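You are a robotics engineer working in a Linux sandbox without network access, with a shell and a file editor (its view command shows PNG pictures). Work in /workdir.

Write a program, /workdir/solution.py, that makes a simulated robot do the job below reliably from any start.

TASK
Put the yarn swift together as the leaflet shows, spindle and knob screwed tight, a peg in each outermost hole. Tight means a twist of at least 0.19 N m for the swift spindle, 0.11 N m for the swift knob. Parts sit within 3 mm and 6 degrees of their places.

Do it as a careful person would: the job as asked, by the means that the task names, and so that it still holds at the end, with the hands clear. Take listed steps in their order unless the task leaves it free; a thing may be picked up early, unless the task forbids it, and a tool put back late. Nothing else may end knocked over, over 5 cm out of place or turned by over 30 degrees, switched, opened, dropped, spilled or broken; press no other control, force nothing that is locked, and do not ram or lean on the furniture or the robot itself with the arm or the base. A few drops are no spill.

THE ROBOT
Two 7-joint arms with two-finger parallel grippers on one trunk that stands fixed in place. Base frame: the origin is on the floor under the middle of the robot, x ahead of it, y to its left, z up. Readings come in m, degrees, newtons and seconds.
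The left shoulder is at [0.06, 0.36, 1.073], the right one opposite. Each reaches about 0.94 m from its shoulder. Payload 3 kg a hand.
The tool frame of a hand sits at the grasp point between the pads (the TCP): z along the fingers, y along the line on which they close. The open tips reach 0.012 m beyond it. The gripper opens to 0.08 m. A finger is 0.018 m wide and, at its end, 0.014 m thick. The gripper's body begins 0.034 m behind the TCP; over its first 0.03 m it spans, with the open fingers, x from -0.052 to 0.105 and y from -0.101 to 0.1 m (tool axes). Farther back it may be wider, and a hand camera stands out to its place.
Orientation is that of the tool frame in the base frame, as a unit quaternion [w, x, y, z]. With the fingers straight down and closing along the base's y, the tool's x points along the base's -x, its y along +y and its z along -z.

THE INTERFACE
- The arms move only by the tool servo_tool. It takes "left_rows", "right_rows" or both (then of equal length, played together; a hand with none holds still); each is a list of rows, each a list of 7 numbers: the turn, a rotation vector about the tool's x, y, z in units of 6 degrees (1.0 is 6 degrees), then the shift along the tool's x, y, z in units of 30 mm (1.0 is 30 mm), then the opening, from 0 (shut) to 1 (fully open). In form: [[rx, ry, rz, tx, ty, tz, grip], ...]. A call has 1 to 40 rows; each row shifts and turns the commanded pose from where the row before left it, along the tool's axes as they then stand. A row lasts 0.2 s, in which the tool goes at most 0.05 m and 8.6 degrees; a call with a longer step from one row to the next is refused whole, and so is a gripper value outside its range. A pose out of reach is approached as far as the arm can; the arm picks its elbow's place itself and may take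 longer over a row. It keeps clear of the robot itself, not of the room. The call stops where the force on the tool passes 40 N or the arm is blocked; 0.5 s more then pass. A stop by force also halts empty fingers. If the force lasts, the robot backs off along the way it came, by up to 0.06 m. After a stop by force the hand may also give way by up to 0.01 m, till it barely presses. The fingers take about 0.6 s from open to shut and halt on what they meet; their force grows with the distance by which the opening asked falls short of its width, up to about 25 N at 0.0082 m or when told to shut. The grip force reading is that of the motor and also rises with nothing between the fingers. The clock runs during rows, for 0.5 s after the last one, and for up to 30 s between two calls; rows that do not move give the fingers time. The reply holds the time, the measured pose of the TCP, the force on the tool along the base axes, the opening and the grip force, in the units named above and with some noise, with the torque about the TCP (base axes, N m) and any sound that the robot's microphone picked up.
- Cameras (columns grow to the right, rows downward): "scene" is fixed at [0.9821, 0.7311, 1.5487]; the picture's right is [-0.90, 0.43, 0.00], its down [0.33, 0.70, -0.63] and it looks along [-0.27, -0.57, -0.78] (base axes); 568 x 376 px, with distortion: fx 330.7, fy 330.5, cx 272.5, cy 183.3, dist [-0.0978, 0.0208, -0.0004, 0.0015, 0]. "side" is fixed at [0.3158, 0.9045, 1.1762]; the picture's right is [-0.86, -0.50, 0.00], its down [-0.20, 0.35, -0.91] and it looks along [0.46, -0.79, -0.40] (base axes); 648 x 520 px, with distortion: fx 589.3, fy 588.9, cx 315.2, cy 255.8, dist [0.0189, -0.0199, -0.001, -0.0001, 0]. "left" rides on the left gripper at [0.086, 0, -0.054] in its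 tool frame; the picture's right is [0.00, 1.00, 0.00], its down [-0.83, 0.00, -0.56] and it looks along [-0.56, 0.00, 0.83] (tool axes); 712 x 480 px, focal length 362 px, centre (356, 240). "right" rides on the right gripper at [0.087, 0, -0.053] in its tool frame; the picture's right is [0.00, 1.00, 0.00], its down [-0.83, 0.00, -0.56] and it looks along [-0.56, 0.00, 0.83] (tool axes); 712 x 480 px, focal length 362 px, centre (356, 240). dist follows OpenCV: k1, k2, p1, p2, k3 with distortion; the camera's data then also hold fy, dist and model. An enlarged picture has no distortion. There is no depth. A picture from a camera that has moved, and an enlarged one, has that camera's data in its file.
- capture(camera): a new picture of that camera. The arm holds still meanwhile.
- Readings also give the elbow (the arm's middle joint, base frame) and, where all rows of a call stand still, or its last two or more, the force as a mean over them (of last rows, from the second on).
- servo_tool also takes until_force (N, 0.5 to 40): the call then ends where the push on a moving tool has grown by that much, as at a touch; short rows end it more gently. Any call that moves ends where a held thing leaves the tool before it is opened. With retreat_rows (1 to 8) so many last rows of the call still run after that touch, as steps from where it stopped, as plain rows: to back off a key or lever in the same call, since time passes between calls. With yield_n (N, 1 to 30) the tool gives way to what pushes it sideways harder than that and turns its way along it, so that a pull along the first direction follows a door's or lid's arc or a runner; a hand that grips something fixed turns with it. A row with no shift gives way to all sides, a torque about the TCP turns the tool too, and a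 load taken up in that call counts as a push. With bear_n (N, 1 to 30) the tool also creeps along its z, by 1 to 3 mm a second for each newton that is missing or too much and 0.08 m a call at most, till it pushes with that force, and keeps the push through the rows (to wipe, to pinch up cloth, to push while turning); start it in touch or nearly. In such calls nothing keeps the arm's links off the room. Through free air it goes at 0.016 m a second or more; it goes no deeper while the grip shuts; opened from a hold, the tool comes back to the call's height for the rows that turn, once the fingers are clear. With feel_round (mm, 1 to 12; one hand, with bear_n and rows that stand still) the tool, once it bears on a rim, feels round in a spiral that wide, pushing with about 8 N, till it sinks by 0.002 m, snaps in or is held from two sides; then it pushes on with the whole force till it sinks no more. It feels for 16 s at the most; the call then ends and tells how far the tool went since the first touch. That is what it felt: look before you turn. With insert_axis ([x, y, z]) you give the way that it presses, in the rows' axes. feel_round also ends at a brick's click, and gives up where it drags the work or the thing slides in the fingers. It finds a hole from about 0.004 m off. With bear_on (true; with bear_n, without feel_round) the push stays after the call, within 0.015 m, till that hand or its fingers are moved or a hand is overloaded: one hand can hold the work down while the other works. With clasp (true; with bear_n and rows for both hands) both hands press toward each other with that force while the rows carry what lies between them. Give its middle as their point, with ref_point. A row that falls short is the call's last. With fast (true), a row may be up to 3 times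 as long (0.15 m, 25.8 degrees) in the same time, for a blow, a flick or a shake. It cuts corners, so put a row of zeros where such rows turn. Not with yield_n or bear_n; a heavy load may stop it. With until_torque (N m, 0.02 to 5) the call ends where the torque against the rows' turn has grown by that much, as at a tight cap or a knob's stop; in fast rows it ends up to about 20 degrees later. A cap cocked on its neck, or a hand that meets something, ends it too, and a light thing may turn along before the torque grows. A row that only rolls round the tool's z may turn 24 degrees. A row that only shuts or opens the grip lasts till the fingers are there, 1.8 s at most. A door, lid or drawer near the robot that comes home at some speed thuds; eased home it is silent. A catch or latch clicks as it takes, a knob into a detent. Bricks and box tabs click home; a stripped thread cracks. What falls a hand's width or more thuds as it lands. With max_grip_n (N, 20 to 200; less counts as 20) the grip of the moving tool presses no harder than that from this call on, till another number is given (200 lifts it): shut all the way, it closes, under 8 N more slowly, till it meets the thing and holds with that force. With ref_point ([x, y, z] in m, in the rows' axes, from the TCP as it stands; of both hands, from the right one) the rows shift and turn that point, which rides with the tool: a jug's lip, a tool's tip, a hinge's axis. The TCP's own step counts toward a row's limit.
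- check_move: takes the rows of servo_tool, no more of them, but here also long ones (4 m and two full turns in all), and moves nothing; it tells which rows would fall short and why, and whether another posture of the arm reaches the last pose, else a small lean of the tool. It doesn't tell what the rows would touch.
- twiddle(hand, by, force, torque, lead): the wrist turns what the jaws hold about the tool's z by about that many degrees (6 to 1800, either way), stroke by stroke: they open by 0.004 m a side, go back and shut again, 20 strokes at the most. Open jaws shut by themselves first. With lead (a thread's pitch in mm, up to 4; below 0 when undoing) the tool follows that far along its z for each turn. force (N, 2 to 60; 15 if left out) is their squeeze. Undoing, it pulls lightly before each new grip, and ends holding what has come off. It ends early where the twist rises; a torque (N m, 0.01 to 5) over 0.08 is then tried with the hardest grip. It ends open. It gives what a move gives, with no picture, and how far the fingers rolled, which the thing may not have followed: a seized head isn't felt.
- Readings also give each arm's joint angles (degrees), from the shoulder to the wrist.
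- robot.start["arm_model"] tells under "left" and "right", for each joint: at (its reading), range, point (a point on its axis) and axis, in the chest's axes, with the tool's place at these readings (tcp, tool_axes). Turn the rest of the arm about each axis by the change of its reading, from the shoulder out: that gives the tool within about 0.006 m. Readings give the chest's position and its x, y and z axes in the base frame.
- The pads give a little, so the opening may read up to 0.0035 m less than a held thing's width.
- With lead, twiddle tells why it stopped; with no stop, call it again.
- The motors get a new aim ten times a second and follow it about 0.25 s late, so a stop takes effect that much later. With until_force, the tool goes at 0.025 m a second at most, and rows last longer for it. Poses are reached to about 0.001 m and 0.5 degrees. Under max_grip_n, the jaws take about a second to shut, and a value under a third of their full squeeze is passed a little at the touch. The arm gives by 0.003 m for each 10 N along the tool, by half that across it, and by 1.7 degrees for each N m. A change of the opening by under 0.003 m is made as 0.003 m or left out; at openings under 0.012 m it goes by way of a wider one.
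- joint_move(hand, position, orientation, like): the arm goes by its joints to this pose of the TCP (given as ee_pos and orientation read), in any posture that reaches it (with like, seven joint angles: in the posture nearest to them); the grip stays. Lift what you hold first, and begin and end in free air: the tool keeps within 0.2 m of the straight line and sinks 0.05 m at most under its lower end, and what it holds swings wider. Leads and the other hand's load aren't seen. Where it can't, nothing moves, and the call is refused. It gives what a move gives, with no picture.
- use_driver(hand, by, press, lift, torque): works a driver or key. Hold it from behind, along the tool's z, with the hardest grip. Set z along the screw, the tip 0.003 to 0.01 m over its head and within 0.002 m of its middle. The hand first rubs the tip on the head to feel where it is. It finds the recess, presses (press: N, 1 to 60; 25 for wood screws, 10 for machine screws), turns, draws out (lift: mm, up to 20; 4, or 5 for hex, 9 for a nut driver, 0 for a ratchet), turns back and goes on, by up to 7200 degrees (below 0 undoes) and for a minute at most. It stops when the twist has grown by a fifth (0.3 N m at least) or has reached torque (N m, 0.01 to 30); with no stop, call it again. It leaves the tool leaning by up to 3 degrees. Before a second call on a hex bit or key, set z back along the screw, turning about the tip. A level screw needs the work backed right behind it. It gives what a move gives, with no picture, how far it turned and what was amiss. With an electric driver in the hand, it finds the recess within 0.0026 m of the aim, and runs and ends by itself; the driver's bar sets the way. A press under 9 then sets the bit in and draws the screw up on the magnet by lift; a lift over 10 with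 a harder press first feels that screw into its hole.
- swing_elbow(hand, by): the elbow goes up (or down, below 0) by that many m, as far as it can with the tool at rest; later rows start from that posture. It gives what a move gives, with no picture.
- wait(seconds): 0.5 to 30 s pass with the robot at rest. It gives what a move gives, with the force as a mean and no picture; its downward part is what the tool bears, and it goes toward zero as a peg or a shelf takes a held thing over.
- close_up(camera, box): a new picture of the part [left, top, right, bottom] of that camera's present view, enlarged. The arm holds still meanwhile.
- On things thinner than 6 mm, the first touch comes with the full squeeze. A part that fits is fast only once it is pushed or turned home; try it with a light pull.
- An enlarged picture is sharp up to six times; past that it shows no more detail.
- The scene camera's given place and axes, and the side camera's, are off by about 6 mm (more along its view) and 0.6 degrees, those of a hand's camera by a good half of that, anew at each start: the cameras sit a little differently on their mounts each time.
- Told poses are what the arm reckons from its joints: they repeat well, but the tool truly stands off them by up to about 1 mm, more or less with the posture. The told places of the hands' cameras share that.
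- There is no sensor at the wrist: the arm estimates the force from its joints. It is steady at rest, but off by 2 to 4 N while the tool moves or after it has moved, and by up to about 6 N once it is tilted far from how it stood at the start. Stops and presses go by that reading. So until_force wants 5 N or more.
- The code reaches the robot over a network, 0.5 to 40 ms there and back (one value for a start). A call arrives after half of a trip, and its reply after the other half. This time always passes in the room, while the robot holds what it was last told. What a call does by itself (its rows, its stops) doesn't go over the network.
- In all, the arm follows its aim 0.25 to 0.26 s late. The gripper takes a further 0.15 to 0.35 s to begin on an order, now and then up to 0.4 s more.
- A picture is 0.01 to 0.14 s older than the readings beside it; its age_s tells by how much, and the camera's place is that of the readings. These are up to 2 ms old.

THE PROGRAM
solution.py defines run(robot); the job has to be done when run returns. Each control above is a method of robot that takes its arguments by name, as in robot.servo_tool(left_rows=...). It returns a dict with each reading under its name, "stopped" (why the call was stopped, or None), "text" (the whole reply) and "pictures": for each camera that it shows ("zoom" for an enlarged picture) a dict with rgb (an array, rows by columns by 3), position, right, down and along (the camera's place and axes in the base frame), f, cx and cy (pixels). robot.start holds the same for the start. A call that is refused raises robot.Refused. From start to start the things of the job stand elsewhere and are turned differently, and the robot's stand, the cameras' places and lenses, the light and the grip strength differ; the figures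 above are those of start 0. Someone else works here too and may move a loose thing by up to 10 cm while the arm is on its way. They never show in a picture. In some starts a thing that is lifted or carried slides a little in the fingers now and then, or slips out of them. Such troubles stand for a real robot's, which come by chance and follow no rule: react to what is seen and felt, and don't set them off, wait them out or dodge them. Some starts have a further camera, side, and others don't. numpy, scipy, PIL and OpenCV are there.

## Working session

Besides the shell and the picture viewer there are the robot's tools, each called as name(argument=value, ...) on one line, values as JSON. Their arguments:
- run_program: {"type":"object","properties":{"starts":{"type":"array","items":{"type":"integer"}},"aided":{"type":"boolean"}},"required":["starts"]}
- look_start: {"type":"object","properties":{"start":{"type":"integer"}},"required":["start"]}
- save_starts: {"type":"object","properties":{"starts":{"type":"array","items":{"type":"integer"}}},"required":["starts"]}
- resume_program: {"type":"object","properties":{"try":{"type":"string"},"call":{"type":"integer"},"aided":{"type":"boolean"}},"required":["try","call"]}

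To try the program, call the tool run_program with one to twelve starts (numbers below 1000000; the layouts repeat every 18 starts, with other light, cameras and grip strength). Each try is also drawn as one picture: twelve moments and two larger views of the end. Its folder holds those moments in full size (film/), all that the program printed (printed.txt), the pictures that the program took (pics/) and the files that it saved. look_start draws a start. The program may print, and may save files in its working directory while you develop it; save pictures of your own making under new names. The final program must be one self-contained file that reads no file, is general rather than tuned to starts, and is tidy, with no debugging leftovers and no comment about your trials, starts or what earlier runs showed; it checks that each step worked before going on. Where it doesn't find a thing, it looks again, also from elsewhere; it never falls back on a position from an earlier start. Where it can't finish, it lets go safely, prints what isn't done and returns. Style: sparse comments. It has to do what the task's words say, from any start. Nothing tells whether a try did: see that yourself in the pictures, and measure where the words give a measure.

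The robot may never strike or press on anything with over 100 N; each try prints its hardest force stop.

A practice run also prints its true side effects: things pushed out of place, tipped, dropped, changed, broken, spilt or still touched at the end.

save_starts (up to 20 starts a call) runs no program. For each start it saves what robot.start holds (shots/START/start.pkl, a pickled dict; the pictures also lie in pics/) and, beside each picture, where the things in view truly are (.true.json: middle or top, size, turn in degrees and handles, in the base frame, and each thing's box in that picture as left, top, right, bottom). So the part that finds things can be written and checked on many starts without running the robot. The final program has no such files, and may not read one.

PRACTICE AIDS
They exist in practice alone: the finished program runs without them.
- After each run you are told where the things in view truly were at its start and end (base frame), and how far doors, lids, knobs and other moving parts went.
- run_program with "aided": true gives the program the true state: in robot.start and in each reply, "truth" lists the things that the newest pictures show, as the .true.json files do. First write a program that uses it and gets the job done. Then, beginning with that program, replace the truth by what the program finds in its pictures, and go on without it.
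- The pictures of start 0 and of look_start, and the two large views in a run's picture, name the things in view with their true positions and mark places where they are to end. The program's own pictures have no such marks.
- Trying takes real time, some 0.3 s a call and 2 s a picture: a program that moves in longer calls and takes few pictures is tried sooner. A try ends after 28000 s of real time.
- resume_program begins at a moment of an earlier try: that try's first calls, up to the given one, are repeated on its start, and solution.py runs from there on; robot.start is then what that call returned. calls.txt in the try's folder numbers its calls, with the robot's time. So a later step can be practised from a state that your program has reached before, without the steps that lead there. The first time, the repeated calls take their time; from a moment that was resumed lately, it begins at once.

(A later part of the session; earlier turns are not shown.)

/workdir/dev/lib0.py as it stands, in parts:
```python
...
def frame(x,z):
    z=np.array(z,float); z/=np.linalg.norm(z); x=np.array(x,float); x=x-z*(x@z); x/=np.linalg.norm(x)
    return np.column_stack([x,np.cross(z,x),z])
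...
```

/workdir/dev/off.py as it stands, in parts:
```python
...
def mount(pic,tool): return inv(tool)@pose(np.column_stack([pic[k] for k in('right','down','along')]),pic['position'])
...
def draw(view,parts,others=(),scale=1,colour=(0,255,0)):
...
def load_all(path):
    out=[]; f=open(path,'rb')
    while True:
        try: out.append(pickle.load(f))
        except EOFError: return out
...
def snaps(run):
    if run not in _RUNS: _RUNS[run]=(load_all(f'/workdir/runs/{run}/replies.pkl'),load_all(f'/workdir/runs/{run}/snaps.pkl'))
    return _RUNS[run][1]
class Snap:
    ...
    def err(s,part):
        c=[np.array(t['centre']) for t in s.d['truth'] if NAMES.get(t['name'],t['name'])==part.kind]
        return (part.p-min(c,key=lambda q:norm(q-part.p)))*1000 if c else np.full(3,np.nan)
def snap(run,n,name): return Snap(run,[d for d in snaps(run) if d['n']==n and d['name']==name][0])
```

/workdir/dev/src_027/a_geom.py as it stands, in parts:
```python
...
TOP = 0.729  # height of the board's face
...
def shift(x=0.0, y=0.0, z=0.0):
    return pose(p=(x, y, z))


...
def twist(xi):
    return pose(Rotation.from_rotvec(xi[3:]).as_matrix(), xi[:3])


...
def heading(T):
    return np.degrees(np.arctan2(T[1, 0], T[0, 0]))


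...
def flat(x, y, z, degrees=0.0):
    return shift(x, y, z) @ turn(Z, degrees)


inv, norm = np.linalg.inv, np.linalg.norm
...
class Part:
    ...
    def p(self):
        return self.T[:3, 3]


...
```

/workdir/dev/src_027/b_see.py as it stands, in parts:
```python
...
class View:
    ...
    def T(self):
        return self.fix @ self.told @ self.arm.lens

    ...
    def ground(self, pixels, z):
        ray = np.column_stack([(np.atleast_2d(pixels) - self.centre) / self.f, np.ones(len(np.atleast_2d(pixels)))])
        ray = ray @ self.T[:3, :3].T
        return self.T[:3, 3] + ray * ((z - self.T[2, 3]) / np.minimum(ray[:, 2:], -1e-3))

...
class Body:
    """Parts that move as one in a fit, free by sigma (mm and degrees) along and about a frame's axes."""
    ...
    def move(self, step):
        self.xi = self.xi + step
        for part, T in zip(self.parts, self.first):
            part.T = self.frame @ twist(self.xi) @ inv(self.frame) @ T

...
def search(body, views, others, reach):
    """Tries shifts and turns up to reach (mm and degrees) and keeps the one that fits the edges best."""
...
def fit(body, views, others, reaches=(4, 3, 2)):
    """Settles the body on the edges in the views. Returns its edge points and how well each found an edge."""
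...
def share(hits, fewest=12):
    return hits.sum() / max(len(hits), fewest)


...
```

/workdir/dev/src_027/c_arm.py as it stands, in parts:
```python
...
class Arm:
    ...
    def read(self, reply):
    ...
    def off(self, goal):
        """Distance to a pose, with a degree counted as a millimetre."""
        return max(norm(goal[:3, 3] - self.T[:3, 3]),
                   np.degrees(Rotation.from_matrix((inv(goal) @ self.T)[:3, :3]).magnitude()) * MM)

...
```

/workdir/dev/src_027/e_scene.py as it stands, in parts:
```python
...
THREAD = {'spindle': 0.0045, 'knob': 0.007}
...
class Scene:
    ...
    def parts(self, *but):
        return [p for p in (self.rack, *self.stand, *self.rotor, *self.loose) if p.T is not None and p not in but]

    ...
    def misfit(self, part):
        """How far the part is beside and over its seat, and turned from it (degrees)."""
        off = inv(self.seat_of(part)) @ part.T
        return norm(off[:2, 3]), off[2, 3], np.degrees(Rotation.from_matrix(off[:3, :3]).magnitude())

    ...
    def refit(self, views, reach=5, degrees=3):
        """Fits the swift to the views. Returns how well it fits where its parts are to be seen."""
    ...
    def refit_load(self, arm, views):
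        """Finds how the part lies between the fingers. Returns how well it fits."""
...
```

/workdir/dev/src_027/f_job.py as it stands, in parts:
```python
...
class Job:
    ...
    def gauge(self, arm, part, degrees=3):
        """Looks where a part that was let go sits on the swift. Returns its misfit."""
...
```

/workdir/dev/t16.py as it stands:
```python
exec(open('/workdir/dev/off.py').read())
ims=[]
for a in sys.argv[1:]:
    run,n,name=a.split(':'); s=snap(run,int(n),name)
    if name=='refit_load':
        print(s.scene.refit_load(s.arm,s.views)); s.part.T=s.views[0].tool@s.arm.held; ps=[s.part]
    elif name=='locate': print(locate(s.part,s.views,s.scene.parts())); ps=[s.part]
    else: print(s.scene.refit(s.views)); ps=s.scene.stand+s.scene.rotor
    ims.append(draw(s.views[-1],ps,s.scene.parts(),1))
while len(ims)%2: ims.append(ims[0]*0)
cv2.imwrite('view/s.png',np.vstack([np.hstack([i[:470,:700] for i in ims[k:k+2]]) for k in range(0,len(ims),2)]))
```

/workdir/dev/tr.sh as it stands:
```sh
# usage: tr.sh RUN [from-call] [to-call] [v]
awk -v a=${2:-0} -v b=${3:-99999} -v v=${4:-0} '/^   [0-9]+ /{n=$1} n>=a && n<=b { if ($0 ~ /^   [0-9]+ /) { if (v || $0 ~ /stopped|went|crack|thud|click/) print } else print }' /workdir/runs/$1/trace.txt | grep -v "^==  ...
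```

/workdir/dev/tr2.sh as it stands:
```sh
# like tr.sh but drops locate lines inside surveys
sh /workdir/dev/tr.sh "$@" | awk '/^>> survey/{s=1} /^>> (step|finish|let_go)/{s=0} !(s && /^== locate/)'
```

```bash
cd /workdir; cat > dev/t28.py <<'EOF'
exec(open('/workdir/dev/off.py').read())
import re
run=sys.argv[1]; a,b=int(sys.argv[2]),int(sys.argv[3]); R=load_all(f'/workdir/runs/{run}/replies.pkl')
n=0; base=None
for l in open(f'/workdir/runs/{run}/trace.txt'):
    m=re.match(r'   (\d+) ',l)
    if m: n=int(m[1])
    if not a<=n<=b: continue
    if l.startswith('== refit '): base=re.search(r' h(\S+)',l)[1]
    if l.startswith('== twist_on'):
        r=R[n][2]; side='left' if 'left_rows' in R[n][1] else 'right'; r0=R[n-1][2]
        print(n,'T',l.split('->')[1].split()[0],'Mz',r0[side+'_moment'][2],r[side+'_moment'][2],'F',r0[side+'_wrist_force'],r[side+'_wrist_force'],'w%.1f'%(r[side+'_grip_width']*1000),end=' ')
    if l.startswith('== gauge'):
        t={x['name']:x for x in R[n-1][2]['truth']}; k='swift knob' if 'knob' in l else 'swift spindle'
        bb=t.get('swift base',{}).get('yaw') or t['cross foot']['yaw']-90
        print('G',re.search(r' h(\S+)',l)[1],'base',base,'| true',t[k]['yaw'] if k in t else None,bb, t['cross foot']['centre'][:2] if 'cross foot' in t else '')
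EOF
python3 dev/t28.py 027_start16 364 720; echo; python3 dev/t28.py 027_start2 105 135;  python3 dev/t28.py 027_start2 225 310; python3 dev/t28.py 027_start2 620 720
```

```text
366 T 255 Mz -0.05 -0.1 F [-3.9, 0.7, 4.0] [0.5, 1.1, 2.0] w29.0 G -83.8 base 82.7 | true 51.0 -97.0 [0.751, 0.175]
377 T 192.3 Mz -0.1 0.0 F [-1.0, 0.1, 2.3] [-0.2, -1.9, -0.8] w28.3 G 83.7 base 82.8 | true -141.0 -97.0 [0.75, 0.176]
387 T 14.74 Mz -0.16 -0.03 F [-1.4, 0.4, 4.5] [-1.6, 2.4, 2.6] w28.3 G 68.9 base 82.7 | true -156.0 -97.0 [0.75, 0.176]
399 T 17.27 Mz -0.1 -0.02 F [0.0, 0.7, 2.0] [0.0, 0.2, 0.3] w29.2 G 51.6 base 82.8 | true -174.0 -97.0 [0.75, 0.176]
409 T 14.82 Mz -0.16 -0.07 F [-2.3, 1.1, 2.8] [-3.0, 0.6, 4.4] w28.3 G 36.9 base 82.8 | true 172.0 -97.0 [0.75, 0.176]
421 T 9.262 Mz -0.14 -0.01 F [-3.1, -0.5, 2.8] [1.1, 1.5, -0.9] w28.3 G 27.8 base 82.8 | true 163.0 -97.0 [0.749, 0.176]
430 T 14.77 Mz -0.09 -0.08 F [-1.3, 1.0, 3.3] [-2.0, 1.1, 2.6] w28.3 G 13.2 base 82.8 | true 148.0 -97.0 [0.75, 0.176]
440 T 254.9 Mz -0.1 -0.05 F [-1.0, 2.1, 1.7] [-0.9, 2.1, 2.4] w28.3 G 118.3 base 82.7 | true -107.0 -97.0 [0.749, 0.176]
452 T 214.8 Mz -0.09 0.03 F [-0.9, 0.7, 1.5] [-0.2, -1.2, -0.3] w28.3 G -96.6 base 82.7 | true 38.0 -97.0 [0.749, 0.176]
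462 T 14.95 Mz -0.03 -0.06 F [-1.9, 0.6, 2.7] [3.1, -1.4, 1.6] w28.3 G -111.6 base 82.7 | true 23.0 -97.0 [0.749, 0.176]
474 T 255 Mz -0.1 0.02 F [-2.7, -1.5, 2.6] [-4.5, -0.3, 0.6] w29.2 G -6.6 base 82.7 | true 128.0 -97.0 [0.748, 0.177]
484 T 255.2 Mz -0.06 -0.11 F [-1.1, 0.7, 2.2] [-4.2, -0.2, 1.8] w28.3 G 98.1 base 82.8 | true -127.0 -97.0 [0.748, 0.177]
495 T 255.3 Mz -0.03 -0.06 F [-1.7, 0.1, 2.7] [-3.1, -1.6, 1.5] w28.3 G -157.4 base 82.7 | true -22.0 -97.0 [0.748, 0.178]
506 T 31.08 Mz -0.17 -0.08 F [-0.2, 0.4, 2.0] [1.2, -0.1, -0.9] w28.3 G 171.5 base 82.7 | true -54.0 -97.0 [0.747, 0.178]
518 T 14.91 Mz -0.12 -0.12 F [-0.7, 1.2, 3.7] [-2.0, 1.3, 4.3] w29.2 G 156.6 base 82.6 | true -69.0 -97.0 [0.747, 0.178]
528 T 254.9 Mz 0.04 -0.04 F [-2.0, 1.7, 3.7] [-3.9, 0.1, 2.2] w29.2 G -98.4 base 82.7 | true 36.0 -97.0 [0.746, 0.178]
538 T 55.46 Mz -0.18 -0.02 F [-2.4, 2.4, 3.2] [0.4, 0.9, -2.4] w29.2 G -154.2 base 82.7 | true -19.0 -97.0 [0.745, 0.178]
547 T 14.94 Mz -0.01 -0.04 F [-1.6, 0.8, 2.6] [-1.7, 1.1, 1.2] w28.3 G -169.1 base 82.6 | true -34.0 -97.0 [0.745, 0.178]
558 T 4.29 Mz -0.06 -0.1 F [-2.1, 1.9, 2.8] [0.5, 0.3, -1.4] w28.3 G -173.5 base 82.6 | true -39.0 -98.0 [0.745, 0.178]
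570 T 14.54 Mz -0.03 0.12 F [-0.9, 1.3, 2.9] [-1.1, 2.3, 3.1] w28.3 G 171.9 base 82.6 | true -53.0 -98.0 [0.744, 0.179]
581 T 1.629 Mz -0.06 -0.08 F [-2.2, -0.4, 3.4] [-0.1, -1.3, -1.8] w29.0 G 177.0 base 82.6 | true -48.0 -98.0 [0.744, 0.179]
593 T 14.41 Mz -0.18 0.36 F [0.0, 1.0, 2.1] [0.6, 1.3, 1.3] w28.3 G 163.4 base 76.8 | true -62.0 -103.0 [0.743, 0.179]
G 163.5 base 76.7 | true -62.0 -103.0 [0.743, 0.179]
632 T 0.8256 Mz -0.03 -0.08 F [-0.6, 2.7, 2.9] [-1.9, 0.1, -1.1] w29.0 G 168.7 base 76.6 | true -56.0 -103.0 [0.742, 0.179]
642 T 14.13 Mz -0.09 0.31 F [-0.1, 2.1, 4.7] [-1.6, 0.4, 2.3] w29.0 G 133.3 base 76.7 | true -62.0 -103.0 [0.741, 0.18]
652 T 0.2524 Mz 0.01 -0.1 F [-0.2, 3.0, 2.4] [0.4, -0.8, -2.0] w29.0 G 138.9 base 76.7 | true -56.0 -103.0 [0.74, 0.18]
664 T 14.22 Mz 0.0 0.18 F [-0.9, 0.2, 2.7] [-0.6, 0.5, 1.6] w29.0 G 103.1 base 76.7 | true -62.0 -103.0 [0.74, 0.18]
674 T 2.039 Mz -0.06 -0.16 F [-0.4, 1.3, 2.7] [0.9, 1.5, -1.2] w29.2 G 106.3 base 76.6 | true -59.0 -103.0 [0.739, 0.18]
684 T 14.34 Mz -0.11 0.16 F [-1.0, 2.5, 1.7] [0.0, -0.6, 3.0] w29.0 G 102.7 base 76.5 | true -62.0 -103.0 [0.739, 0.18]
G 4.0 base 76.7 | true 112.0 -103.0 [0.739, 0.18]

107 T 255.1 Mz 0.05 0.03 F [-1.8, 1.8, 7.4] [-0.2, 1.5, 6.1] w7.7 G -86.1 base 89.9 | true 157.0 -90.0 [0.756, 0.166]
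117 T 14.98 Mz -0.06 -0.06 F [-1.4, -0.6, 4.4] [-0.4, -0.1, 5.5] w7.6 G -113.4 base 89.9 | true 142.0 -90.0 [0.756, 0.166]
229 T 92.22 Mz 0.02 0.16 F [0.3, 1.0, 3.9] [0.5, 0.2, -0.1] w7.6 G -174.4 base 90.3 | true 81.0 -90.0 [0.754, 0.167]
238 T 14.93 Mz 0.06 0.13 F [-0.4, 2.3, 3.4] [0.3, 2.9, 4.1] w7.6 G 170.7 base 89.8 | true 66.0 -91.0 [0.754, 0.167]
250 T 61.78 Mz 0.09 0.15 F [0.2, 0.6, 3.7] [0.0, 0.0, 0.2] w7.7 G 123.2 base 89.6 | true 49.0 -91.0 [0.753, 0.167]
262 T 15.18 Mz 0.04 0.09 F [-0.7, 0.3, 4.4] [0.6, 0.6, 3.5] w7.7 G 93.5 base 89.6 | true 48.0 -91.0 [0.753, 0.167]
G 93.2 base 89.3 | true 48.0 -91.0 [0.753, 0.167]
279 T 44.9 Mz 0.08 0.33 F [-1.9, -0.7, 9.7] [-2.4, -2.6, 7.4] w25.2 G 102.9 base 86.5 | true 28.0 -93.0 [0.753, 0.168]
G 103.0 base 86.5 | true 28.0 -93.0 [0.753, 0.168]
294 T 44.47 Mz 0.22 0.69 F [-2.0, -0.7, 9.0] [-5.1, 0.3, 8.3] w25.1 G 97.0 base 81.2 | true 22.0 -99.0 [0.754, 0.169]
G 88.0 base 80.6 | true -17.0 -99.0 [0.752, 0.169]
625 T 255 Mz 0.11 0.13 F [0.2, 0.7, 4.6] [5.6, -1.0, 2.8] w28.6 G -166.8 base 80.6 | true 88.0 -99.0 [0.752, 0.169]
637 T 11 Mz -0.03 0.03 F [-2.3, -0.4, 4.2] [1.4, 2.1, 0.8] w28.6 G -177.7 base 80.7 | true 77.0 -99.0 [0.751, 0.169]
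G -177.7 base 80.6 | true 77.0 -99.0 [0.751, 0.169]
676 T 5.032 Mz 0.07 0.04 F [0.2, 1.4, 5.3] [1.7, -0.7, 0.8] w28.6 G 177.1 base 80.6 | true 72.0 -99.0 [0.751, 0.169]
688 T 14.16 Mz -0.08 0.41 F [-0.5, 3.0, 3.9] [-1.4, 2.3, 4.5] w28.4 G 136.8 base 80.3 | true 62.0 -99.0 [0.75, 0.17]
700 T 0.4118 Mz -0.06 -0.17 F [-1.8, -0.3, 4.4] [1.2, 0.1, 0.9] w28.6 G 137.1 base 80.5 | true 62.0 -100.0 [0.748, 0.17]
712 T 14.35 Mz -0.13 0.28 F [-2.5, -0.3, 6.2] [-4.6, -0.7, 7.0] w29.3 G 104.7 base 80.6 | true 60.0 -100.0 [0.747, 0.171]
```

```bash
cd /workdir; grep -l -i crack runs/027*/trace.txt; for r in 0 7 16 12 11; do a=$(grep -E '^>> tighten' runs/027_start$r/trace.txt | tail -1 | sed -E 's/.*\[([0-9]+) t.*/\1/'); echo "## $r"; python3 dev/t28.py 027_start$r $((a-30)) $((a+62)) | cut -c1-170; done; python3 dev/t16.py 027_start2:123:refit >/dev/null 2>&1; grep -n -A3 -B6 '^!! screw: the spindle' runs/027_start2/trace.txt runs/027_start12/trace.txt | cut -c1-220 | grep -v '^--' | grep -E 'gauge|close'
```

```text
## 0
229 T 14.79 Mz 0.03 -0.01 F [-2.7, -2.2, 2.5] [-3.7, -1.5, 4.0] w7.8 G -122.0 base 89.7 | true 103.0 -90.0 [0.762, 0.168]
241 T 255 Mz -0.01 0.02 F [-2.4, 0.6, 3.7] [-1.8, 0.6, 2.1] w7.8 G -1.5 base 86.6 | true 44.0 -94.0 [0.762, 0.169]
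251 T 14.52 Mz -0.08 0.09 F [-2.7, 0.3, 2.0] [-1.3, 0.2, 3.0] w7.8 G -1.7 base 86.5 | true 44.0 -94.0 [0.762, 0.169]
G -1.4 base 86.2 | true 44.0 -94.0 [0.762, 0.169]
268 T 44.16 Mz 0.21 0.38 F [-3.6, -0.9, 9.1] [-6.6, -1.7, 6.2] w25.2 G -15.1 base 86.0 | true 30.0 -94.0 [0.762, 0.17]
G -15.1 base 86.1 | true 30.0 -94.0 [0.762, 0.17]
283 T 44.69 Mz 0.26 0.38 F [-5.5, -1.2, 9.1] [-5.9, 0.2, 6.2] w25.2 G -20.8 base 81.3 | true 24.0 -99.0 [0.763, 0.17]
## 7
217 T 15.11 Mz -0.1 0.05 F [-0.8, 0.4, 6.0] [-1.8, 1.1, 6.1] w7.5 G -176.4 base 90.8 | true 79.0 -89.0 [0.752, 0.167]
227 T 12.32 Mz -0.03 0.08 F [-1.4, 0.3, 5.3] [0.0, 0.6, 1.3] w7.5 G 171.3 base 91.3 | true 66.0 -89.0 [0.752, 0.167]
237 T 15.16 Mz 0.15 0.16 F [0.3, 1.2, 4.3] [-1.6, 0.0, 4.5] w7.5 G 140.9 base 91.0 | true 66.0 -89.0 [0.751, 0.167]
G 141.0 base 90.9 | true 66.0 -89.0 [0.751, 0.167]
254 T 44.84 Mz 0.02 0.06 F [-2.2, 0.5, 10.5] [-1.8, -1.1, 7.3] w25.2 G 126.3 base 90.5 | true 51.0 -89.0 [0.751, 0.167]
G 126.3 base 90.6 | true 51.0 -89.0 [0.751, 0.167]
269 T 44.56 Mz -0.1 0.33 F [-2.3, 1.6, 10.8] [-0.8, 2.0, 7.6] w25.2 G 120.4 base 85.6 | true 45.0 -94.0 [0.751, 0.168]
G 45.4 base 85.6 | true 45.0 -94.0 [0.751, 0.168]
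## 16
198 T 15.07 Mz -0.02 -0.05 F [-1.1, 2.0, 1.8] [-0.8, 1.3, 2.3] w7.6 G -143.3 base 88.6 | true -159.0 -92.0 [0.753, 0.174]
208 T 54.5 Mz -0.08 -0.09 F [-1.0, 0.5, 2.9] [-0.5, -0.9, -0.1] w7.6 G 162.0 base 88.3 | true 147.0 -92.0 [0.753, 0.174]
217 T 14.54 Mz -0.14 0.0 F [-3.8, 1.3, 3.7] [-2.7, 2.7, 2.7] w7.6 G 158.1 base 88.1 | true 143.0 -92.0 [0.753, 0.175]
G 158.1 base 87.9 | true 143.0 -92.0 [0.753, 0.175]
234 T 44.26 Mz -0.24 0.33 F [-4.3, 0.8, 9.2] [-3.3, 1.5, 6.8] w25.1 G 169.3 base 85.4 | true 124.0 -95.0 [0.752, 0.175]
G 169.3 base 85.5 | true 124.0 -95.0 [0.752, 0.175]
249 T 44.46 Mz -0.04 0.17 F [-5.9, 2.0, 8.4] [-1.7, 1.9, 4.2] w25.1 G 165.6 base 82.5 | true 121.0 -97.0 [0.752, 0.175]
G 59.7 base 82.6 | true 121.0 -97.0 [0.752, 0.175]
## 12
G -32.4 base 89.6 | true 43.0 -90.0 [0.759, 0.169]
375 T 16.06 Mz -0.11 -0.08 F [-1.8, 0.8, 3.5] [-0.2, 0.3, 1.4] w7.6 G -61.9 base 89.7 | true 43.0 -90.0 [0.759, 0.168]
385 T 14.62 Mz 0.04 -0.1 F [-2.2, -0.3, 3.4] [-1.2, 0.1, 3.3] w7.6 G -63.1 base 89.7 | true 42.0 -90.0 [0.759, 0.168]
G -62.7 base 89.6 | true 42.0 -90.0 [0.759, 0.168]
402 T 43.93 Mz -0.09 0.25 F [-4.1, 0.3, 10.0] [-3.6, 0.1, 4.3] w25.1 G -75.1 base 88.0 | true 30.0 -92.0 [0.761, 0.17]
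G -75.0 base 88.0 | true 30.0 -92.0 [0.761, 0.17]
417 T 44.47 Mz 0.12 -0.03 F [-4.1, -0.3, 9.7] [-2.0, 0.6, 6.0] w24.8 G -81.1 base 82.8 | true 24.0 -97.0 [0.761, 0.17]
G -45.1 base 82.7 | true 24.0 -97.0 [0.761, 0.17]
## 11
162 T 255.4 Mz 0.1 0.05 F [-0.1, -1.6, 4.9] [-2.9, 0.4, 4.7] w7.6 G 179.5 base 82.4 | true 74.0 -98.0 [0.767, 0.181]
172 T 255.4 Mz 0.15 0.26 F [2.2, 0.3, 4.6] [-0.4, 0.8, 2.5] w7.4 G -82.3 base 67.0 | true 23.0 -114.0 [0.772, 0.182]
182 T 14.7 Mz 0.06 0.09 F [-1.5, -1.0, 3.0] [2.1, -0.2, 4.0] w7.6 G -112.5 base 66.7 | true 22.0 -114.0 [0.771, 0.183]
G -112.3 base 66.2 | true 22.0 -114.0 [0.771, 0.183]
199 T 43.99 Mz 0.39 0.15 F [-3.8, -0.6, 8.6] [2.2, 1.2, 7.5] w24.6 G -121.7 base 66.0 | true 13.0 -114.0 [0.772, 0.183]
G -121.8 base 66.0 | true 13.0 -114.0 [0.772, 0.183]
214 T 44.36 Mz 0.42 0.11 F [-4.1, -0.3, 8.4] [0.7, -1.7, 5.7] w25.1 G -124.8 base 65.5 | true 10.0 -115.0 [0.773, 0.184]
G 74.9 base 65.6 | true 10.0 -115.0 [0.773, 0.184]
runs/027_start2/trace.txt-186-   123 close_u camera=left box=[193,254,527,480] pic#27
runs/027_start2/trace.txt-188-== gauge  left spindle[754.8 166.5 776.6] h-113.4 l0.3 err[-0.2  0.5 -0.4] 10 -> (7.374e-05 0.003747 0.2063)  cpu0.7
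runs/027_start12/trace.txt-482-   345 close_u camera=left box=[166,239,522,480] pic#68
runs/027_start12/trace.txt-484-== gauge  left spindle[759.8 169.3 773.3] h-32.5 l0.1 err[0.8 1.3 0.3] 10 -> (4.685e-05 -0.0005042 0.2919)  cpu0.7
```

```bash
cd /workdir; for r in 7 12; do n=$(grep -B30 '^!! step: the foot is not' runs/027_start$r/trace.txt | grep -E '^   [0-9]+' | tail -1 | awk '{print $1}'); echo "## $r $n"; W=200 sh dev/tr2.sh 027_start$r $((n-20)) $n v | grep -v 'captur\|close_u' | sed -E 's/q\[[^]]*\]//'; done;  grep -E 'locate knob|route  knob|hindrance' runs/027_start7/trace.txt | grep -B1 -A3 'route  knob' | cut -c1-200 | head -20
```

```text
## 7 62
 42 L5 p[705.8,217.1,793.4] F[0.4,-1.2,-0.8] M[0.13,0.21,0.01] w39.8/31.0  t72.2 | 
 43 L1 p[705.7,216.8,793.3] F[0.9,-1.2,-0.8] M[0.13,0.3,-0.03] w39.8/31.4  t73.0 | 
== refit_load left<foot[755.3 216.9 787.4] h180.0 l0.1 err[-0.7 -0.1 -0.6]> -> 0.8909 held[-0.5 -0.2 0.3][0.1 0. 0. ]
== refit base[755. 166.5 740. ] h90.1 l0.0 err[-0. -1.5 0. ] spin0.0 5 3 -> 0.8591
 45 L4 p[705.4,166.5,783.4] F[0.8,1.0,-0.1] M[-0.19,0.24,0.07] w39.8/30.7  t74.7 | 
 46 L2 p[705.5,166.4,776.3] F[1.2,-0.2,-0.6] M[0.03,0.28,0.1] w39.8/30.6  t75.6 | 
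 47 L1 p[705.5,166.5,776.4] F[1.3,-0.1,-0.7] M[0.02,0.29,0.12] w39.8/30.8  t76.3 | 
== refit_load left<foot[755.1 166.6 770.5] h180.0 l0.0 err[0.1 -0.4 0.5]> -> 0.9003 held[-0.5 -0.2 0.3][0.1 0. 0. ]
 49 L2 p[705.1,165.7,772.5] F[0.8,-0.4,0.0] M[0.07,0.28,0.08] w39.8/31.2  t77.5 | 
 50 L2 p[705.8,165.9,769.1] F[2.4,1.2,-0.2] M[-0.15,0.52,0.03] w39.8/30.8  t78.4 | 
 51 L2 p[704.9,166.6,769.9] F[2.1,-0.1,-0.6] M[-0.04,0.45,-0.01] w39.8/31.1  t79.3 | 
 52 L2 p[706.1,166.1,770.0] F[1.3,-0.1,-1.2] M[-0.01,0.32,-0.09] w39.8/30.7  t80.3 | 
 53 L40 p[704.7,166.5,757.5] F[-0.2,0.4,-1.2] M[0.1,0.27,0.22] w39.8/31.1  t88.8 until_force=7 | 
 54 L40 p[705.6,167.2,746.1] F[1.6,-1.1,-1.1] M[0.09,0.26,0.04] w39.8/30.6  t97.3 until_force=7 | 
 55 L2 p[705.8,167.2,745.9] F[-2.0,0.0,6.0] M[0.24,0.43,0.05] w39.8/31.0  t98.3 until_force=7 | 
 56 L1 p[705.8,167.2,745.9] F[0.6,-0.2,4.2] M[0.13,0.44,0.0] w39.8/31.2  t99.0 | 
== refit_load left<foot[755.4 167.5 740.2] h-179.8 l0.2 err[-0.6 0.5 0.2]> -> 0.8959 held[-0.4 -0.1 -0. ][0.1 -0.2 -0.1]
== refit base[755.8 165.4 739.9] h90.2 l0.2 err[-0.2 -1.6 -0.1] spin0.0 5 3 -> 0.7542
 58 L2 p[705.7,167.0,744.7] F[1.2,-0.4,0.2] M[0.02,0.13,0.05] w52.0/0.1  t100.4 | 
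 59 L4 p[705.6,167.1,799.7] F[0.4,-1.0,0.1] M[0.18,0.1,0.05] w52.0/0.0  t101.8 | 
 60 L1 p[705.8,167.0,799.6] F[0.3,-1.2,0.2] M[0.22,0.1,0.05] w52.0/0.1  t102.5 | 
== refit base[755.8 165.5 740.4] h90.1 l0.5 err[-0.2 -1.5 0.4] spin0.0 5 3 -> 0.775
== gauge left foot[755.9 165.8 742.6] h179.8 l1.1 err[-0.1 -1.2 2.6] -> (0.0002773 0.002207 1.639)
!! step: the foot is not down in its place
>> let_go [62 t102.5] 
## 12 58
 38 L3 p[705.5,-28.9,746.5] F[0.5,-0.3,1.5] M[0.11,-0.28,-0.08] w51.8/0.0  t79.8 until_force=8 | 
 39 L2 p[705.5,-29.0,746.6] F[-1.1,-0.1,3.5] M[0.08,-0.06,-0.22] w39.7/41.4  t81.1 | 
 40 L4 p[705.2,-29.2,800.8] F[-0.1,-0.8,-2.9] M[0.15,-0.3,-0.05] w39.7/40.6  t82.6 | 
>> mate [40 t82.6] left<foot[754.5 -28.5 794.7] h-179.2 l0.3 err[0.5 0.5 0.7]> 
 41 L12 p[704.8,218.3,792.3] F[0.0,0.0,-2.0] M[0.16,-0.06,-0.02] w39.7/40.5  t85.5 | 
 42 L1 p[704.7,218.3,792.8] F[-0.2,0.0,-1.9] M[0.15,-0.07,-0.02] w39.7/41.0  t86.3 | 
== refit_load left<foot[753.5 218. 783.7] h179.6 l2.9 err[-0.5 -0. -0.3]> -> 0.7445 held[-0.8 -0. 1. ][-0. -3. 0.4]
== refit base[755. 169.3 740.7] h90.0 l0.1 err[-0. 1.3 0.7] spin0.0 5 3 -> 0.8511
 44 L4 p[705.4,170.0,784.6] F[-0.6,0.5,-1.8] M[-0.01,-0.06,-0.07] w39.7/41.1  t88.0 | 
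 45 L2 p[705.8,168.7,777.2] F[0.2,0.5,-1.6] M[0.03,-0.14,-0.16] w39.7/41.0  t88.9 | 
 46 L1 p[705.9,169.0,777.2] F[-0.2,0.3,-1.4] M[-0.02,-0.03,-0.14] w39.7/41.3  t89.7 | 
== refit_load left<foot[755.1 168.9 770.7] h179.8 l0.3 err[0.1 0.9 0.7]> -> 0.7878 held[-0.9 -0. 1.1][0. -2.9 0.5]
 48 L2 p[705.6,168.9,773.6] F[0.3,-0.1,-1.6] M[0.03,-0.05,0.04] w39.7/41.1  t90.9 | 
 49 L2 p[706.4,170.1,771.6] F[0.6,-0.9,-1.4] M[0.12,0.05,-0.1] w39.7/41.1  t91.8 | 
 50 L2 p[705.9,169.1,770.8] F[-0.9,-0.2,-0.9] M[0.12,-0.16,0.03] w39.7/40.8  t92.8 | 
 51 L17 p[705.3,169.0,747.0] F[-0.6,0.6,0.1] M[0.07,-0.22,-0.01] w39.7/41.0  t96.7 until_force=5 | 
 52 L1 p[705.2,169.1,747.1] F[-0.5,0.5,0.1] M[0.05,-0.21,-0.04] w39.7/40.8  t97.4 | 
== refit_load left<foot[754.5 168.9 740.8] h179.9 l0.4 err[-0.5 -0.1 0.8]> -> 0.8208 held[-0.8 0. 0.9][0. -2.9 0.5]
== refit base[755. 169.2 740.3] h89.8 l0.2 err[-0. 1.2 0.3] spin0.0 5 3 -> 0.8124
 54 L2 p[705.3,169.1,747.0] F[0.1,-1.0,0.8] M[0.17,-0.08,-0.14] w51.8/0.0  t99.2 | 
 55 L4 p[705.0,169.2,801.8] F[0.2,-0.9,-2.2] M[0.11,-0.03,0.08] w51.8/0.0  t100.5 | 
 56 L1 p[705.1,169.0,801.8] F[0.0,-1.0,-2.3] M[0.11,-0.04,0.09] w51.8/0.1  t101.2 | 
== refit base[755. 169.1 740.5] h89.8 l0.5 err[0. 1.1 0.5] spin0.0 5 3 -> 0.7744
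== gauge left foot[755.3 169.3 743.3] h179.5 l1.3 err[1.3 0.3 3.3] -> (0.0003649 0.002801 1.805)
!! step: the foot is not down in its place
>> let_go [58 t101.2] 
== hindrance  knob[693.   16.1 740.5] h4.6 l0.0 err[1.  0.1 0.5] ->   cpu0.0
== route  knob[693.   16.1 740.5] h4.6 l0.0 err[1.  0.1 0.5]  False -> left c2.6 grip[-0.   0.   4.5] t0 roll-180 seat=True  cpu0.1
== locate knob[693.   16.1 740.5] h4.6 l0.0 err[1.  0.1 0.5] 0.00
== hindrance  knob[692.9  16.2 740.2] h9.6 l0.0 err[0.9 0.2 0.2] ->   cpu0.0
== route  knob[692.9  16.2 740.2] h9.6 l0.0 err[0.9 0.2 0.2]  False -> left c2.6 grip[-0.   0.   4.5] t0 roll-180 seat=True  cpu0.1
== locate knob[692.9  16.2 740.2] h9.6 l0.0 err[0.9 0.2 0.2] 0.00
== hindrance  knob[693.   15.9 740.3] h12.1 l0.0 err[ 1.  -0.1  0.3] ->   cpu0.0
== route  knob[693.   15.9 740.3] h12.1 l0.0 err[ 1.  -0.1  0.3]  False -> left c2.5 grip[-0.   0.   4.5] t0 roll-180 seat=True  cpu0.1
== locate knob[693.   15.9 740.3] h12.1 l0.0 err[ 1.  -0.1  0.3] 0.00
== hindrance  knob[692.9  16.1 740.4] h11.0 l0.0 err[0.9 0.1 0.4] ->   cpu0.0
== route  knob[692.9  16.1 740.4] h11.0 l0.0 err[0.9 0.1 0.4]  False -> left c2.5 grip[-0.   0.   4.5] t0 roll-180 seat=True  cpu0.1
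== locate knob[692.9  16.1 740.4] h11.0 l0.0 err[0.9 0.1 0.4] 0.00
```

```bash
cd /workdir; cat > dev/t29.py <<'EOF'
exec(open('/workdir/dev/off.py').read())
# RUN:call:gauge|load  -> overlays
class FA: pass
ims=[]
for a in sys.argv[1:]:
    run,n,name=a.split(':')[:3]; which=a.split(':')[3] if a.count(':')>2 else '01'
    if name=='gauge':
        s=snap(run,int(n),'refit'); J=FA(); J.scene=s.scene; arm=FA(); arm.look=lambda *d:s.views
        part=min([p for p in s.scene.loose if p.T is not None and p.kind==s.scene.loose[0].kind],key=lambda p:s.scene.misfit(p)[0])
        try: print(a,np.array(Job.gauge(J,arm,part,10 if part.kind in THREAD else 3))*[1000,1000,1],heading(part.T),s.err(part),s.err(s.scene.base))
        except Trouble as e: print(e)
        ps=[part]+s.scene.stand+s.scene.rotor
    else:
        s=snap(run,int(n),'refit_load'); print(a,s.scene.refit_load(s.arm,s.views),s.scene.refit(s.views),s.err(s.part),s.err(s.scene.base)); s.part.T=s.views[0].tool@s.arm.held; ps=[s.part]+s.scene.stand+s.scene.rotor
    ims+=[draw(v,ps,s.scene.parts(),1) for k,v in enumerate(s.views) if str(k) in which]
while len(ims)%2: ims.append(ims[0]*0)
cv2.imwrite('view/s.png',np.vstack([np.hstack([i[:470,:700] for i in ims[k:k+2]]) for k in range(0,len(ims),2)]))
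EOF
python3 dev/t29.py 027_start7:44:load 027_start7:62:gauge 027_start2:123:gauge:1
```

```text
027_start7:44:load 0.89091426 0.85906327 [-0.728 -0.051 -0.568] [-0.019 -1.497  0.005]
027_start7:62:gauge [0.277 2.207 1.639] 179.84275692032355 [-0.103 -1.203  2.629] [-0.213 -1.465  0.423]
027_start2:123:gauge:1 [0.074 3.747 0.206] -113.36194722777356 [-0.241  0.499 -0.424] [-0.245  0.597 -0.071]
```

View /workdir/view/s.png

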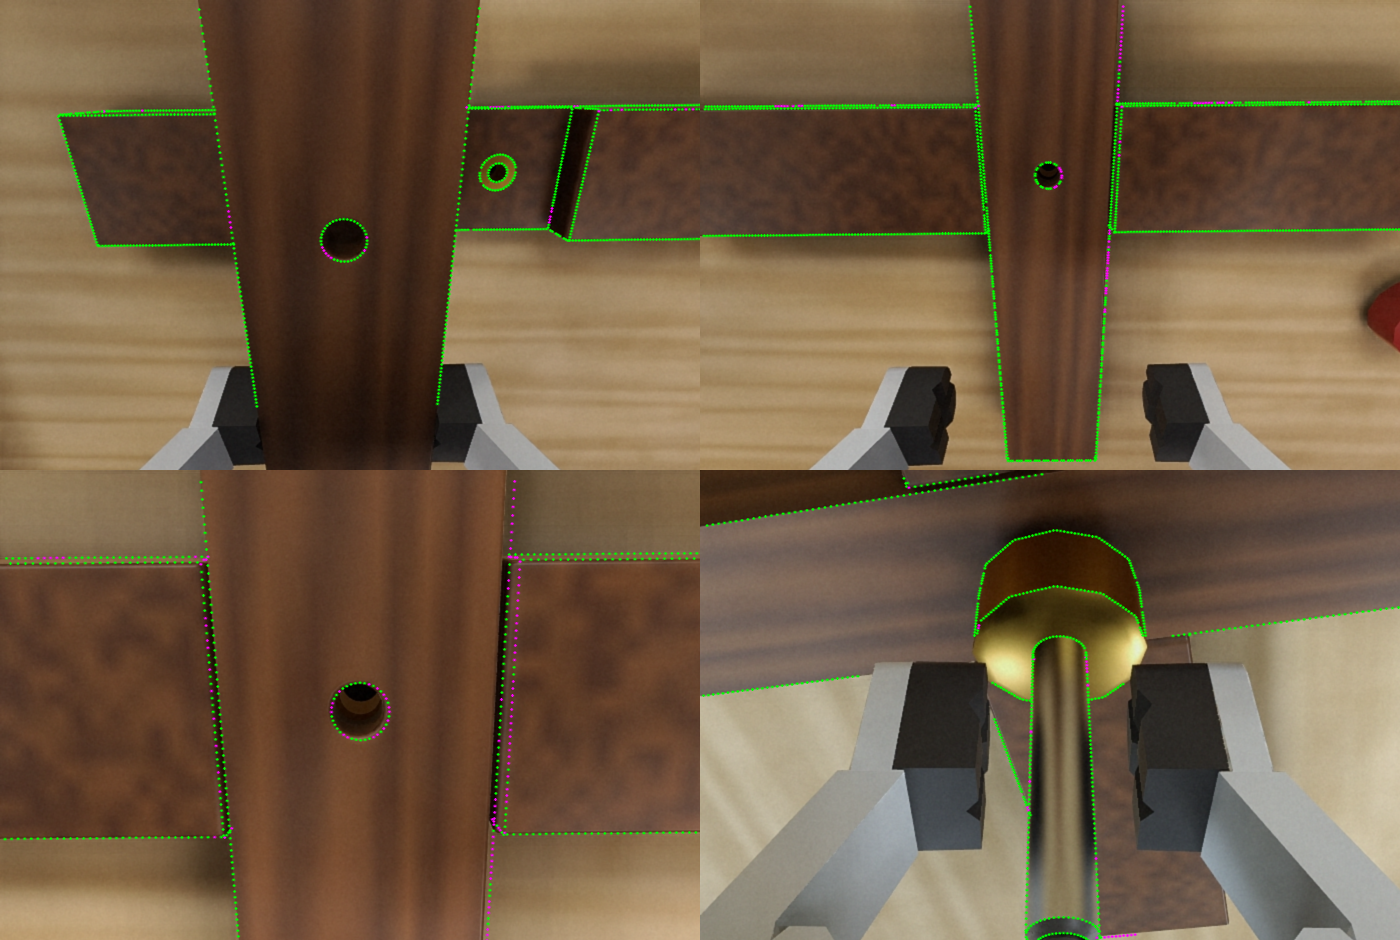

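```bash
cd /workdir; for r in 0 7 16 2 12 11; do echo -n "$r: "; awk '/^>> mate/{match($0,/<[a-z ]+\[/); k=substr($0,RSTART+1,RLENGTH-2); printf " | %s",k; m=1} /^>> (step|screw|let_go)/{m=0} m&&/until_force=[57] /{printf " %s%s",($0~/until_force=7/?"s":"d"),($0~/stopped/?"!":"")}' runs/027_start$r/trace.txt; echo; done;  W=200 sh dev/tr2.sh 027_start7 26 42 v | grep -v 'captur\|close_u' | sed -E 's/q\[[^]]*\]//'; python3 dev/t28.py 027_start2 100 190
```

```text
0:  | foot d! d | spindle d! | ring d! d! s s s s s | lower arm d | upper arm d | knob d! | peg d | peg d | peg d | peg d
7:  | foot d! d! s s s | spindle d! | ring d! | lower arm d | upper arm d! d! s s
16:  | foot d | spindle d! | ring d! | lower arm d! | upper arm d! | knob d! | peg d | peg d | peg d | peg d
2:  | foot d | spindle d | ring d | lower arm d! d! | upper arm d! d! | knob d | peg d | peg d | peg d | peg d
12:  | foot d | spindle d! d | ring d | lower arm d! d! | upper arm d | knob d! | peg d | peg d | peg d | peg d
11:  | foot d! d | spindle d | ring d | lower arm d! d! s s s | upper arm d | knob d! | peg d | peg d | peg d | peg
 26 L2 p[663.5,-61.9,745.9] F[0.6,-0.6,2.6] M[0.19,0.4,0.1] w39.8/31.3  t55.2 | 
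 27 L4 p[663.6,-61.9,800.8] F[0.0,-1.6,-2.1] M[0.2,0.14,-0.03] w39.8/31.2  t56.5 | 
>> mate [27 t56.5] left<foot[713. -68.6 795.1] h172.3 l0.1 err[-0. -0.6 0.1]> 
 28 L14 p[706.1,217.9,792.6] F[1.7,-3.1,-0.8] M[0.31,0.21,0.02] w39.8/31.4  t59.9 | 
 29 L1 p[706.2,217.7,792.7] F[1.7,-3.1,-0.8] M[0.33,0.2,0.04] w39.8/30.9  t60.6 | 
== refit_load left<foot[755.8 217.7 787.2] h179.8 l0.5 err[-0.2 -0.3 0.2]> -> 0.8963 held[-0.5 -0.2 0.3][0.1 0. 0. ]
== refit base[755. 166.6 740. ] h90.1 l0.0 err[0. -1.4 -0. ] spin0.0 5 3 -> 0.8254
 31 L4 p[706.1,166.5,784.0] F[0.6,1.3,-0.7] M[-0.11,0.37,0.0] w39.8/30.7  t62.3 | 
 32 L3 p[705.2,166.0,775.5] F[0.5,-0.4,0.4] M[0.11,0.29,0.07] w39.8/30.6  t63.5 | 
 33 L1 p[705.2,166.0,776.0] F[0.4,-0.5,0.9] M[0.13,0.28,0.05] w39.8/30.5  t64.2 | 
== refit_load left<foot[754.8 166.4 770. ] h-179.7 l0.2 err[-0.2 0.4 -0. ]> -> 0.9085 held[-0.5 -0.2 0.3][0.1 0. 0. ]
 35 L2 p[705.1,166.4,772.2] F[0.5,-1.5,0.4] M[0.16,0.33,0.1] w39.8/31.5  t65.3 | 
 36 L2 p[705.5,166.5,769.8] F[0.0,-0.2,-0.4] M[0.09,0.25,0.06] w39.8/30.7  t66.3 | 
 37 L17 p[705.4,166.7,765.7] F[0.2,0.7,0.0] M[0.0,0.24,0.02] w39.8/31.2  t67.7 until_force=5 | FORCE@4
 38 L14 p[705.3,166.8,765.2] F[0.9,1.2,0.2] M[-0.03,0.32,0.03] w39.8/31.0  t68.7 until_force=5 | FORCE@2
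 39 L1 p[705.3,166.8,765.2] F[0.9,1.1,0.0] M[-0.04,0.33,0.0] w39.8/31.2  t69.4 | 
== refit_load left<foot[754.9 167.3 759.4] h-179.6 l0.1 err[-0.1 0.3 0.4]> -> 0.8893 held[-0.5 -0.2 0.2][0.1 -0. 0. ]
== refit base[755.2 166.6 740.3] h90.2 l0.4 err[0.2 -1.4 0.3] spin0.0 5 3 -> 0.8713
 41 L2 p[705.1,166.0,788.0] F[1.0,-0.8,-1.9] M[0.17,0.23,-0.06] w39.8/31.2  t70.7 | 
 42 L5 p[705.8,217.1,793.4] F[0.4,-1.2,-0.8] M[0.13,0.21,0.01] w39.8/31.0  t72.2 | 
107 T 255.1 Mz 0.05 0.03 F [-1.8, 1.8, 7.4] [-0.2, 1.5, 6.1] w7.7 G -86.1 base 89.9 | true 157.0 -90.0 [0.756, 0.166]
117 T 14.98 Mz -0.06 -0.06 F [-1.4, -0.6, 4.4] [-0.4, -0.1, 5.5] w7.6 G -113.4 base 89.9 | true 142.0 -90.0 [0.756, 0.166]
G -113.3 base 89.9 | true 142.0 -90.0 [0.756, 0.166]
153 T 255.1 Mz 0.09 0.01 F [0.3, -0.2, 5.1] [-0.3, -0.5, 4.4] w7.7 G -7.4 base 89.7 | true -112.0 -90.0 [0.755, 0.166]
164 T 254.7 Mz 0.14 -0.08 F [-2.0, 1.2, 3.8] [4.4, 0.1, 3.4] w7.6 G 98.3 base 89.9 | true -7.0 -90.0 [0.755, 0.167]
175 T 255.3 Mz 0.07 -0.01 F [-0.3, 1.7, 1.8] [-1.0, -0.4, 1.6] w7.6 G -156.6 base 89.8 | true 98.0 -90.0 [0.755, 0.167]
186 T 255.4 Mz 0.06 0.14 F [0.7, -0.4, 3.9] [-3.2, -0.1, 3.6] w7.7 
```

```bash
cd /workdir; cat > dev/t30.py <<'EOF'
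exec(open('/workdir/dev/off.py').read())
np.set_printoptions(precision=2)
rv=lambda T:Rotation.from_matrix(T[:3,:3]).as_rotvec(degrees=True)
for run in sys.argv[1:]:
    S=[d for d in snaps(run) if d['name']=='take_in']
    for d in S[:2]:
        s=Snap(run,d); sc=s.scene; sc.board.T=flat(0.755,0.168,TOP); sc.rack.T=sc.board.T@shift(y=-0.33); o=''
        for v in s.views:
            v.fix=np.eye(4); parts=[sc.board,sc.rack]
            body=Body(parts,(8,8,8,2,2,2),shift(*v.ground(v.centre,TOP)[0]))
            search(body,[v],[],(14,14,12,0,0,0)); sco=share(fit(body,[v],sc.parts(),(8,6,4,3,2,2))[1])
            fix=body.frame@inv(twist(body.xi))@inv(body.frame); body.move(-body.xi)
            F=inv(v.tool)@fix@v.tool; L=v.arm.mount@v.arm.lens@inv(v.arm.mount)
            o+=f'\n   {v.arm.side} s{sco:.2f} fixrot{rv(F)} shift{F[:3,3]*1000} lensrot{rv(L)} {L[:3,3]*1000}'
        print(run,d['n'],o)
EOF
python3 dev/t30.py 027_start7 027_start12 027_start11 027_start16 2>&1 | cut -c1-150
```

```text
027_start7 18 
   left s0.79 fixrot[-0.04  0.04  0.08] shift[ 1.29  0.26 -0.7 ] lensrot[-0.5  -0.02  0.31] [-0.65  2.3   5.73]
   left s0.97 fixrot[-0.02  0.13  0.1 ] shift[ 0.87 -1.36 -1.49] lensrot[-0.5  -0.02  0.31] [-0.65  2.3   5.73]
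   right s0.85 fixrot[0.08 0.32 0.08] shift[-0.78  1.5  -2.12] lensrot[-0.07  0.1   0.06] [ 1.59 -2.36 -1.77]
   right s0.76 fixrot[ 0.21 -0.47  0.17] shift[2.27 1.43 0.29] lensrot[-0.07  0.1   0.06] [ 1.59 -2.36 -1.77]
027_start7 81 
   left s0.73 fixrot[-0.02  0.05  0.01] shift[ 1.03 -0.1  -1.03] lensrot[-0.56 -0.01  0.4 ] [-0.6   2.35  5.74]
   left s0.89 fixrot[-0.02  0.12  0.03] shift[ 0.82 -1.62 -1.46] lensrot[-0.56 -0.01  0.4 ] [-0.6   2.35  5.74]
   right s0.73 fixrot[-0.06  0.14 -0.05] shift[-0.4   0.02 -1.44] lensrot[-0.07  0.17  0.06] [ 1.57 -2.35 -1.76]
   right s0.93 fixrot[-0.24  0.16  0.02] shift[-0.92 -1.77 -1.37] lensrot[-0.07  0.17  0.06] [ 1.57 -2.35 -1.76]
027_start12 18 
   left s0.83 fixrot[-0.11  0.02 -0.17] shift[ 0.47 -0.69 -0.79] lensrot[-0.2   0.04  0.12] [-1.74  2.63 -4.93]
   left s0.93 fixrot[-0.04 -0.01 -0.12] shift[-0.04  0.39 -0.82] lensrot[-0.2   0.04  0.12] [-1.74  2.63 -4.93]
   right s0.72 fixrot[ 0.08 -0.12  0.06] shift[ 0.15  0.4  -0.83] lensrot[ 0.17  0.01 -0.11] [ 3.18  1.33 -0.45]
   right s0.77 fixrot[-0.16  0.39 -0.05] shift[-1.42 -1.3  -1.74] lensrot[ 0.17  0.01 -0.11] [ 3.18  1.33 -0.45]
027_start12 77 
   left s0.68 fixrot[-0.08 -0.05 -0.11] shift[ 0.04 -0.09 -0.1 ] lensrot[-0.21  0.07  0.1 ] [-1.63  2.62 -5.02]
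   left s0.92 fixrot[-0.06 -0.02 -0.06] shift[-0.44  0.35 -0.83] lensrot[-0.21  0.07  0.1 ] [-1.63  2.62 -5.02]
   right s0.73 fixrot[0.13 0.04 0.15] shift[-0.28  1.25 -2.54] lensrot[ 0.15 -0.   -0.1 ] [ 3.19  1.33 -0.5 ]
   right s0.88 fixrot[-0.08 -0.16  0.03] shift[ 1.27 -1.12 -1.17] lensrot[ 0.15 -0.   -0.1 ] [ 3.19  1.33 -0.5 ]
027_start11 18 
   left s0.87 fixrot[ 0.17 -0.3   0.28] shift[ 1.08  0.42 -0.08] lensrot[ 0.12 -0.01 -0.04] [-0.11 -0.93 -6.76]
   left s0.97 fixrot[ 0.03 -0.16  0.22] shift[ 0.38  1.87 -1.54] lensrot[ 0.12 -0.01 -0.04] [-0.11 -0.93 -6.76]
   right s0.85 fixrot[0.17 0.1  0.29] shift[-0.12  1.1  -1.85] lensrot[-0.01  0.    0.03] [-0.2   2.09 -0.27]
   right s0.75 fixrot[-0.05  0.17  0.24] shift[ 0.51 -1.75 -0.93] lensrot[-0.01  0.    0.03] [-0.2   2.09 -0.27]
027_start11 613 
   left s0.70 fixrot[ 0.07 -0.21  0.23] shift[ 1.26 -0.46 -0.56] lensrot[ 0.16 -0.02 -0.03] [-0.13 -0.94 -6.76]
   left s0.94 fixrot[-0.07 -0.12  0.28] shift[ 0.71  0.71 -1.35] lensrot[ 0.16 -0.02 -0.03] [-0.13 -0.94 -6.76]
   right s0.72 fixrot[0.12 0.04 0.26] shift[ 0.09  0.29 -1.31] lensrot[ 0.01 -0.01  0.04] [-0.19  2.09 -0.27]
   right s0.93 fixrot[-0.1   0.22  0.2 ] shift[ 0.58 -1.32 -1.04] lensrot[ 0.01 -0.01  0.04] [-0.19  2.09 -0.27]
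027_start16 18 
   left s0.90 fixrot[-0.11  0.09  0.04] shift[ 0.36 -1.19 -2.17] lensrot[-0.29  0.    0.2 ] [-3.47 -0.48  8.18]
   left s0.89 fixrot[-0.01  0.15  0.1 ] shift[ 0.79  1.38 -1.89] lensrot[-0.29  0.    0.2 ] [-3.47 -0.48  8.18]
   right s0.83 fixrot[0.15 0.19 0.14] shift[-0.15  1.34 -2.76] lensrot[ 0.02 -0.02 -0.01] [ 1.66 -3.18  1.18]
   right s0.82 fixrot[-0.03  0.01  0.08] shift[ 0.84 -1.54 -1.37] lensrot[ 0.02 -0.02 -0.01] [ 1.66 -3.18  1.18]
027_start16 618 
   left s0.69 fixrot[-0.06 -0.04  0.03] shift[ 0.62 -1.01 -1.46] lensrot[-0.33  0.04  0.23] [-3.46 -0.47  8.18]
   left s0.88 fixrot[-0.09  0.12  0.09] shift[ 0.3  -0.23 -1.74] lensrot[-0.33  0.04  0.23] [-3.46 -0.47  8.18]
   right s0.92 fixrot[0.13 0.03 0.14] shift[ 0.64  1.12 -1.77] lensrot[ 0.03 -0.02 -0.02] [ 1.66 -3.18  1.2 ]
   right s0.89 fixrot[-0.07  0.06  0.08] shift[ 0.65 -1.43 -1.82] lensrot[ 0.03 -0.02 -0.02] [ 1.66 -3.18  1.2 ]
```

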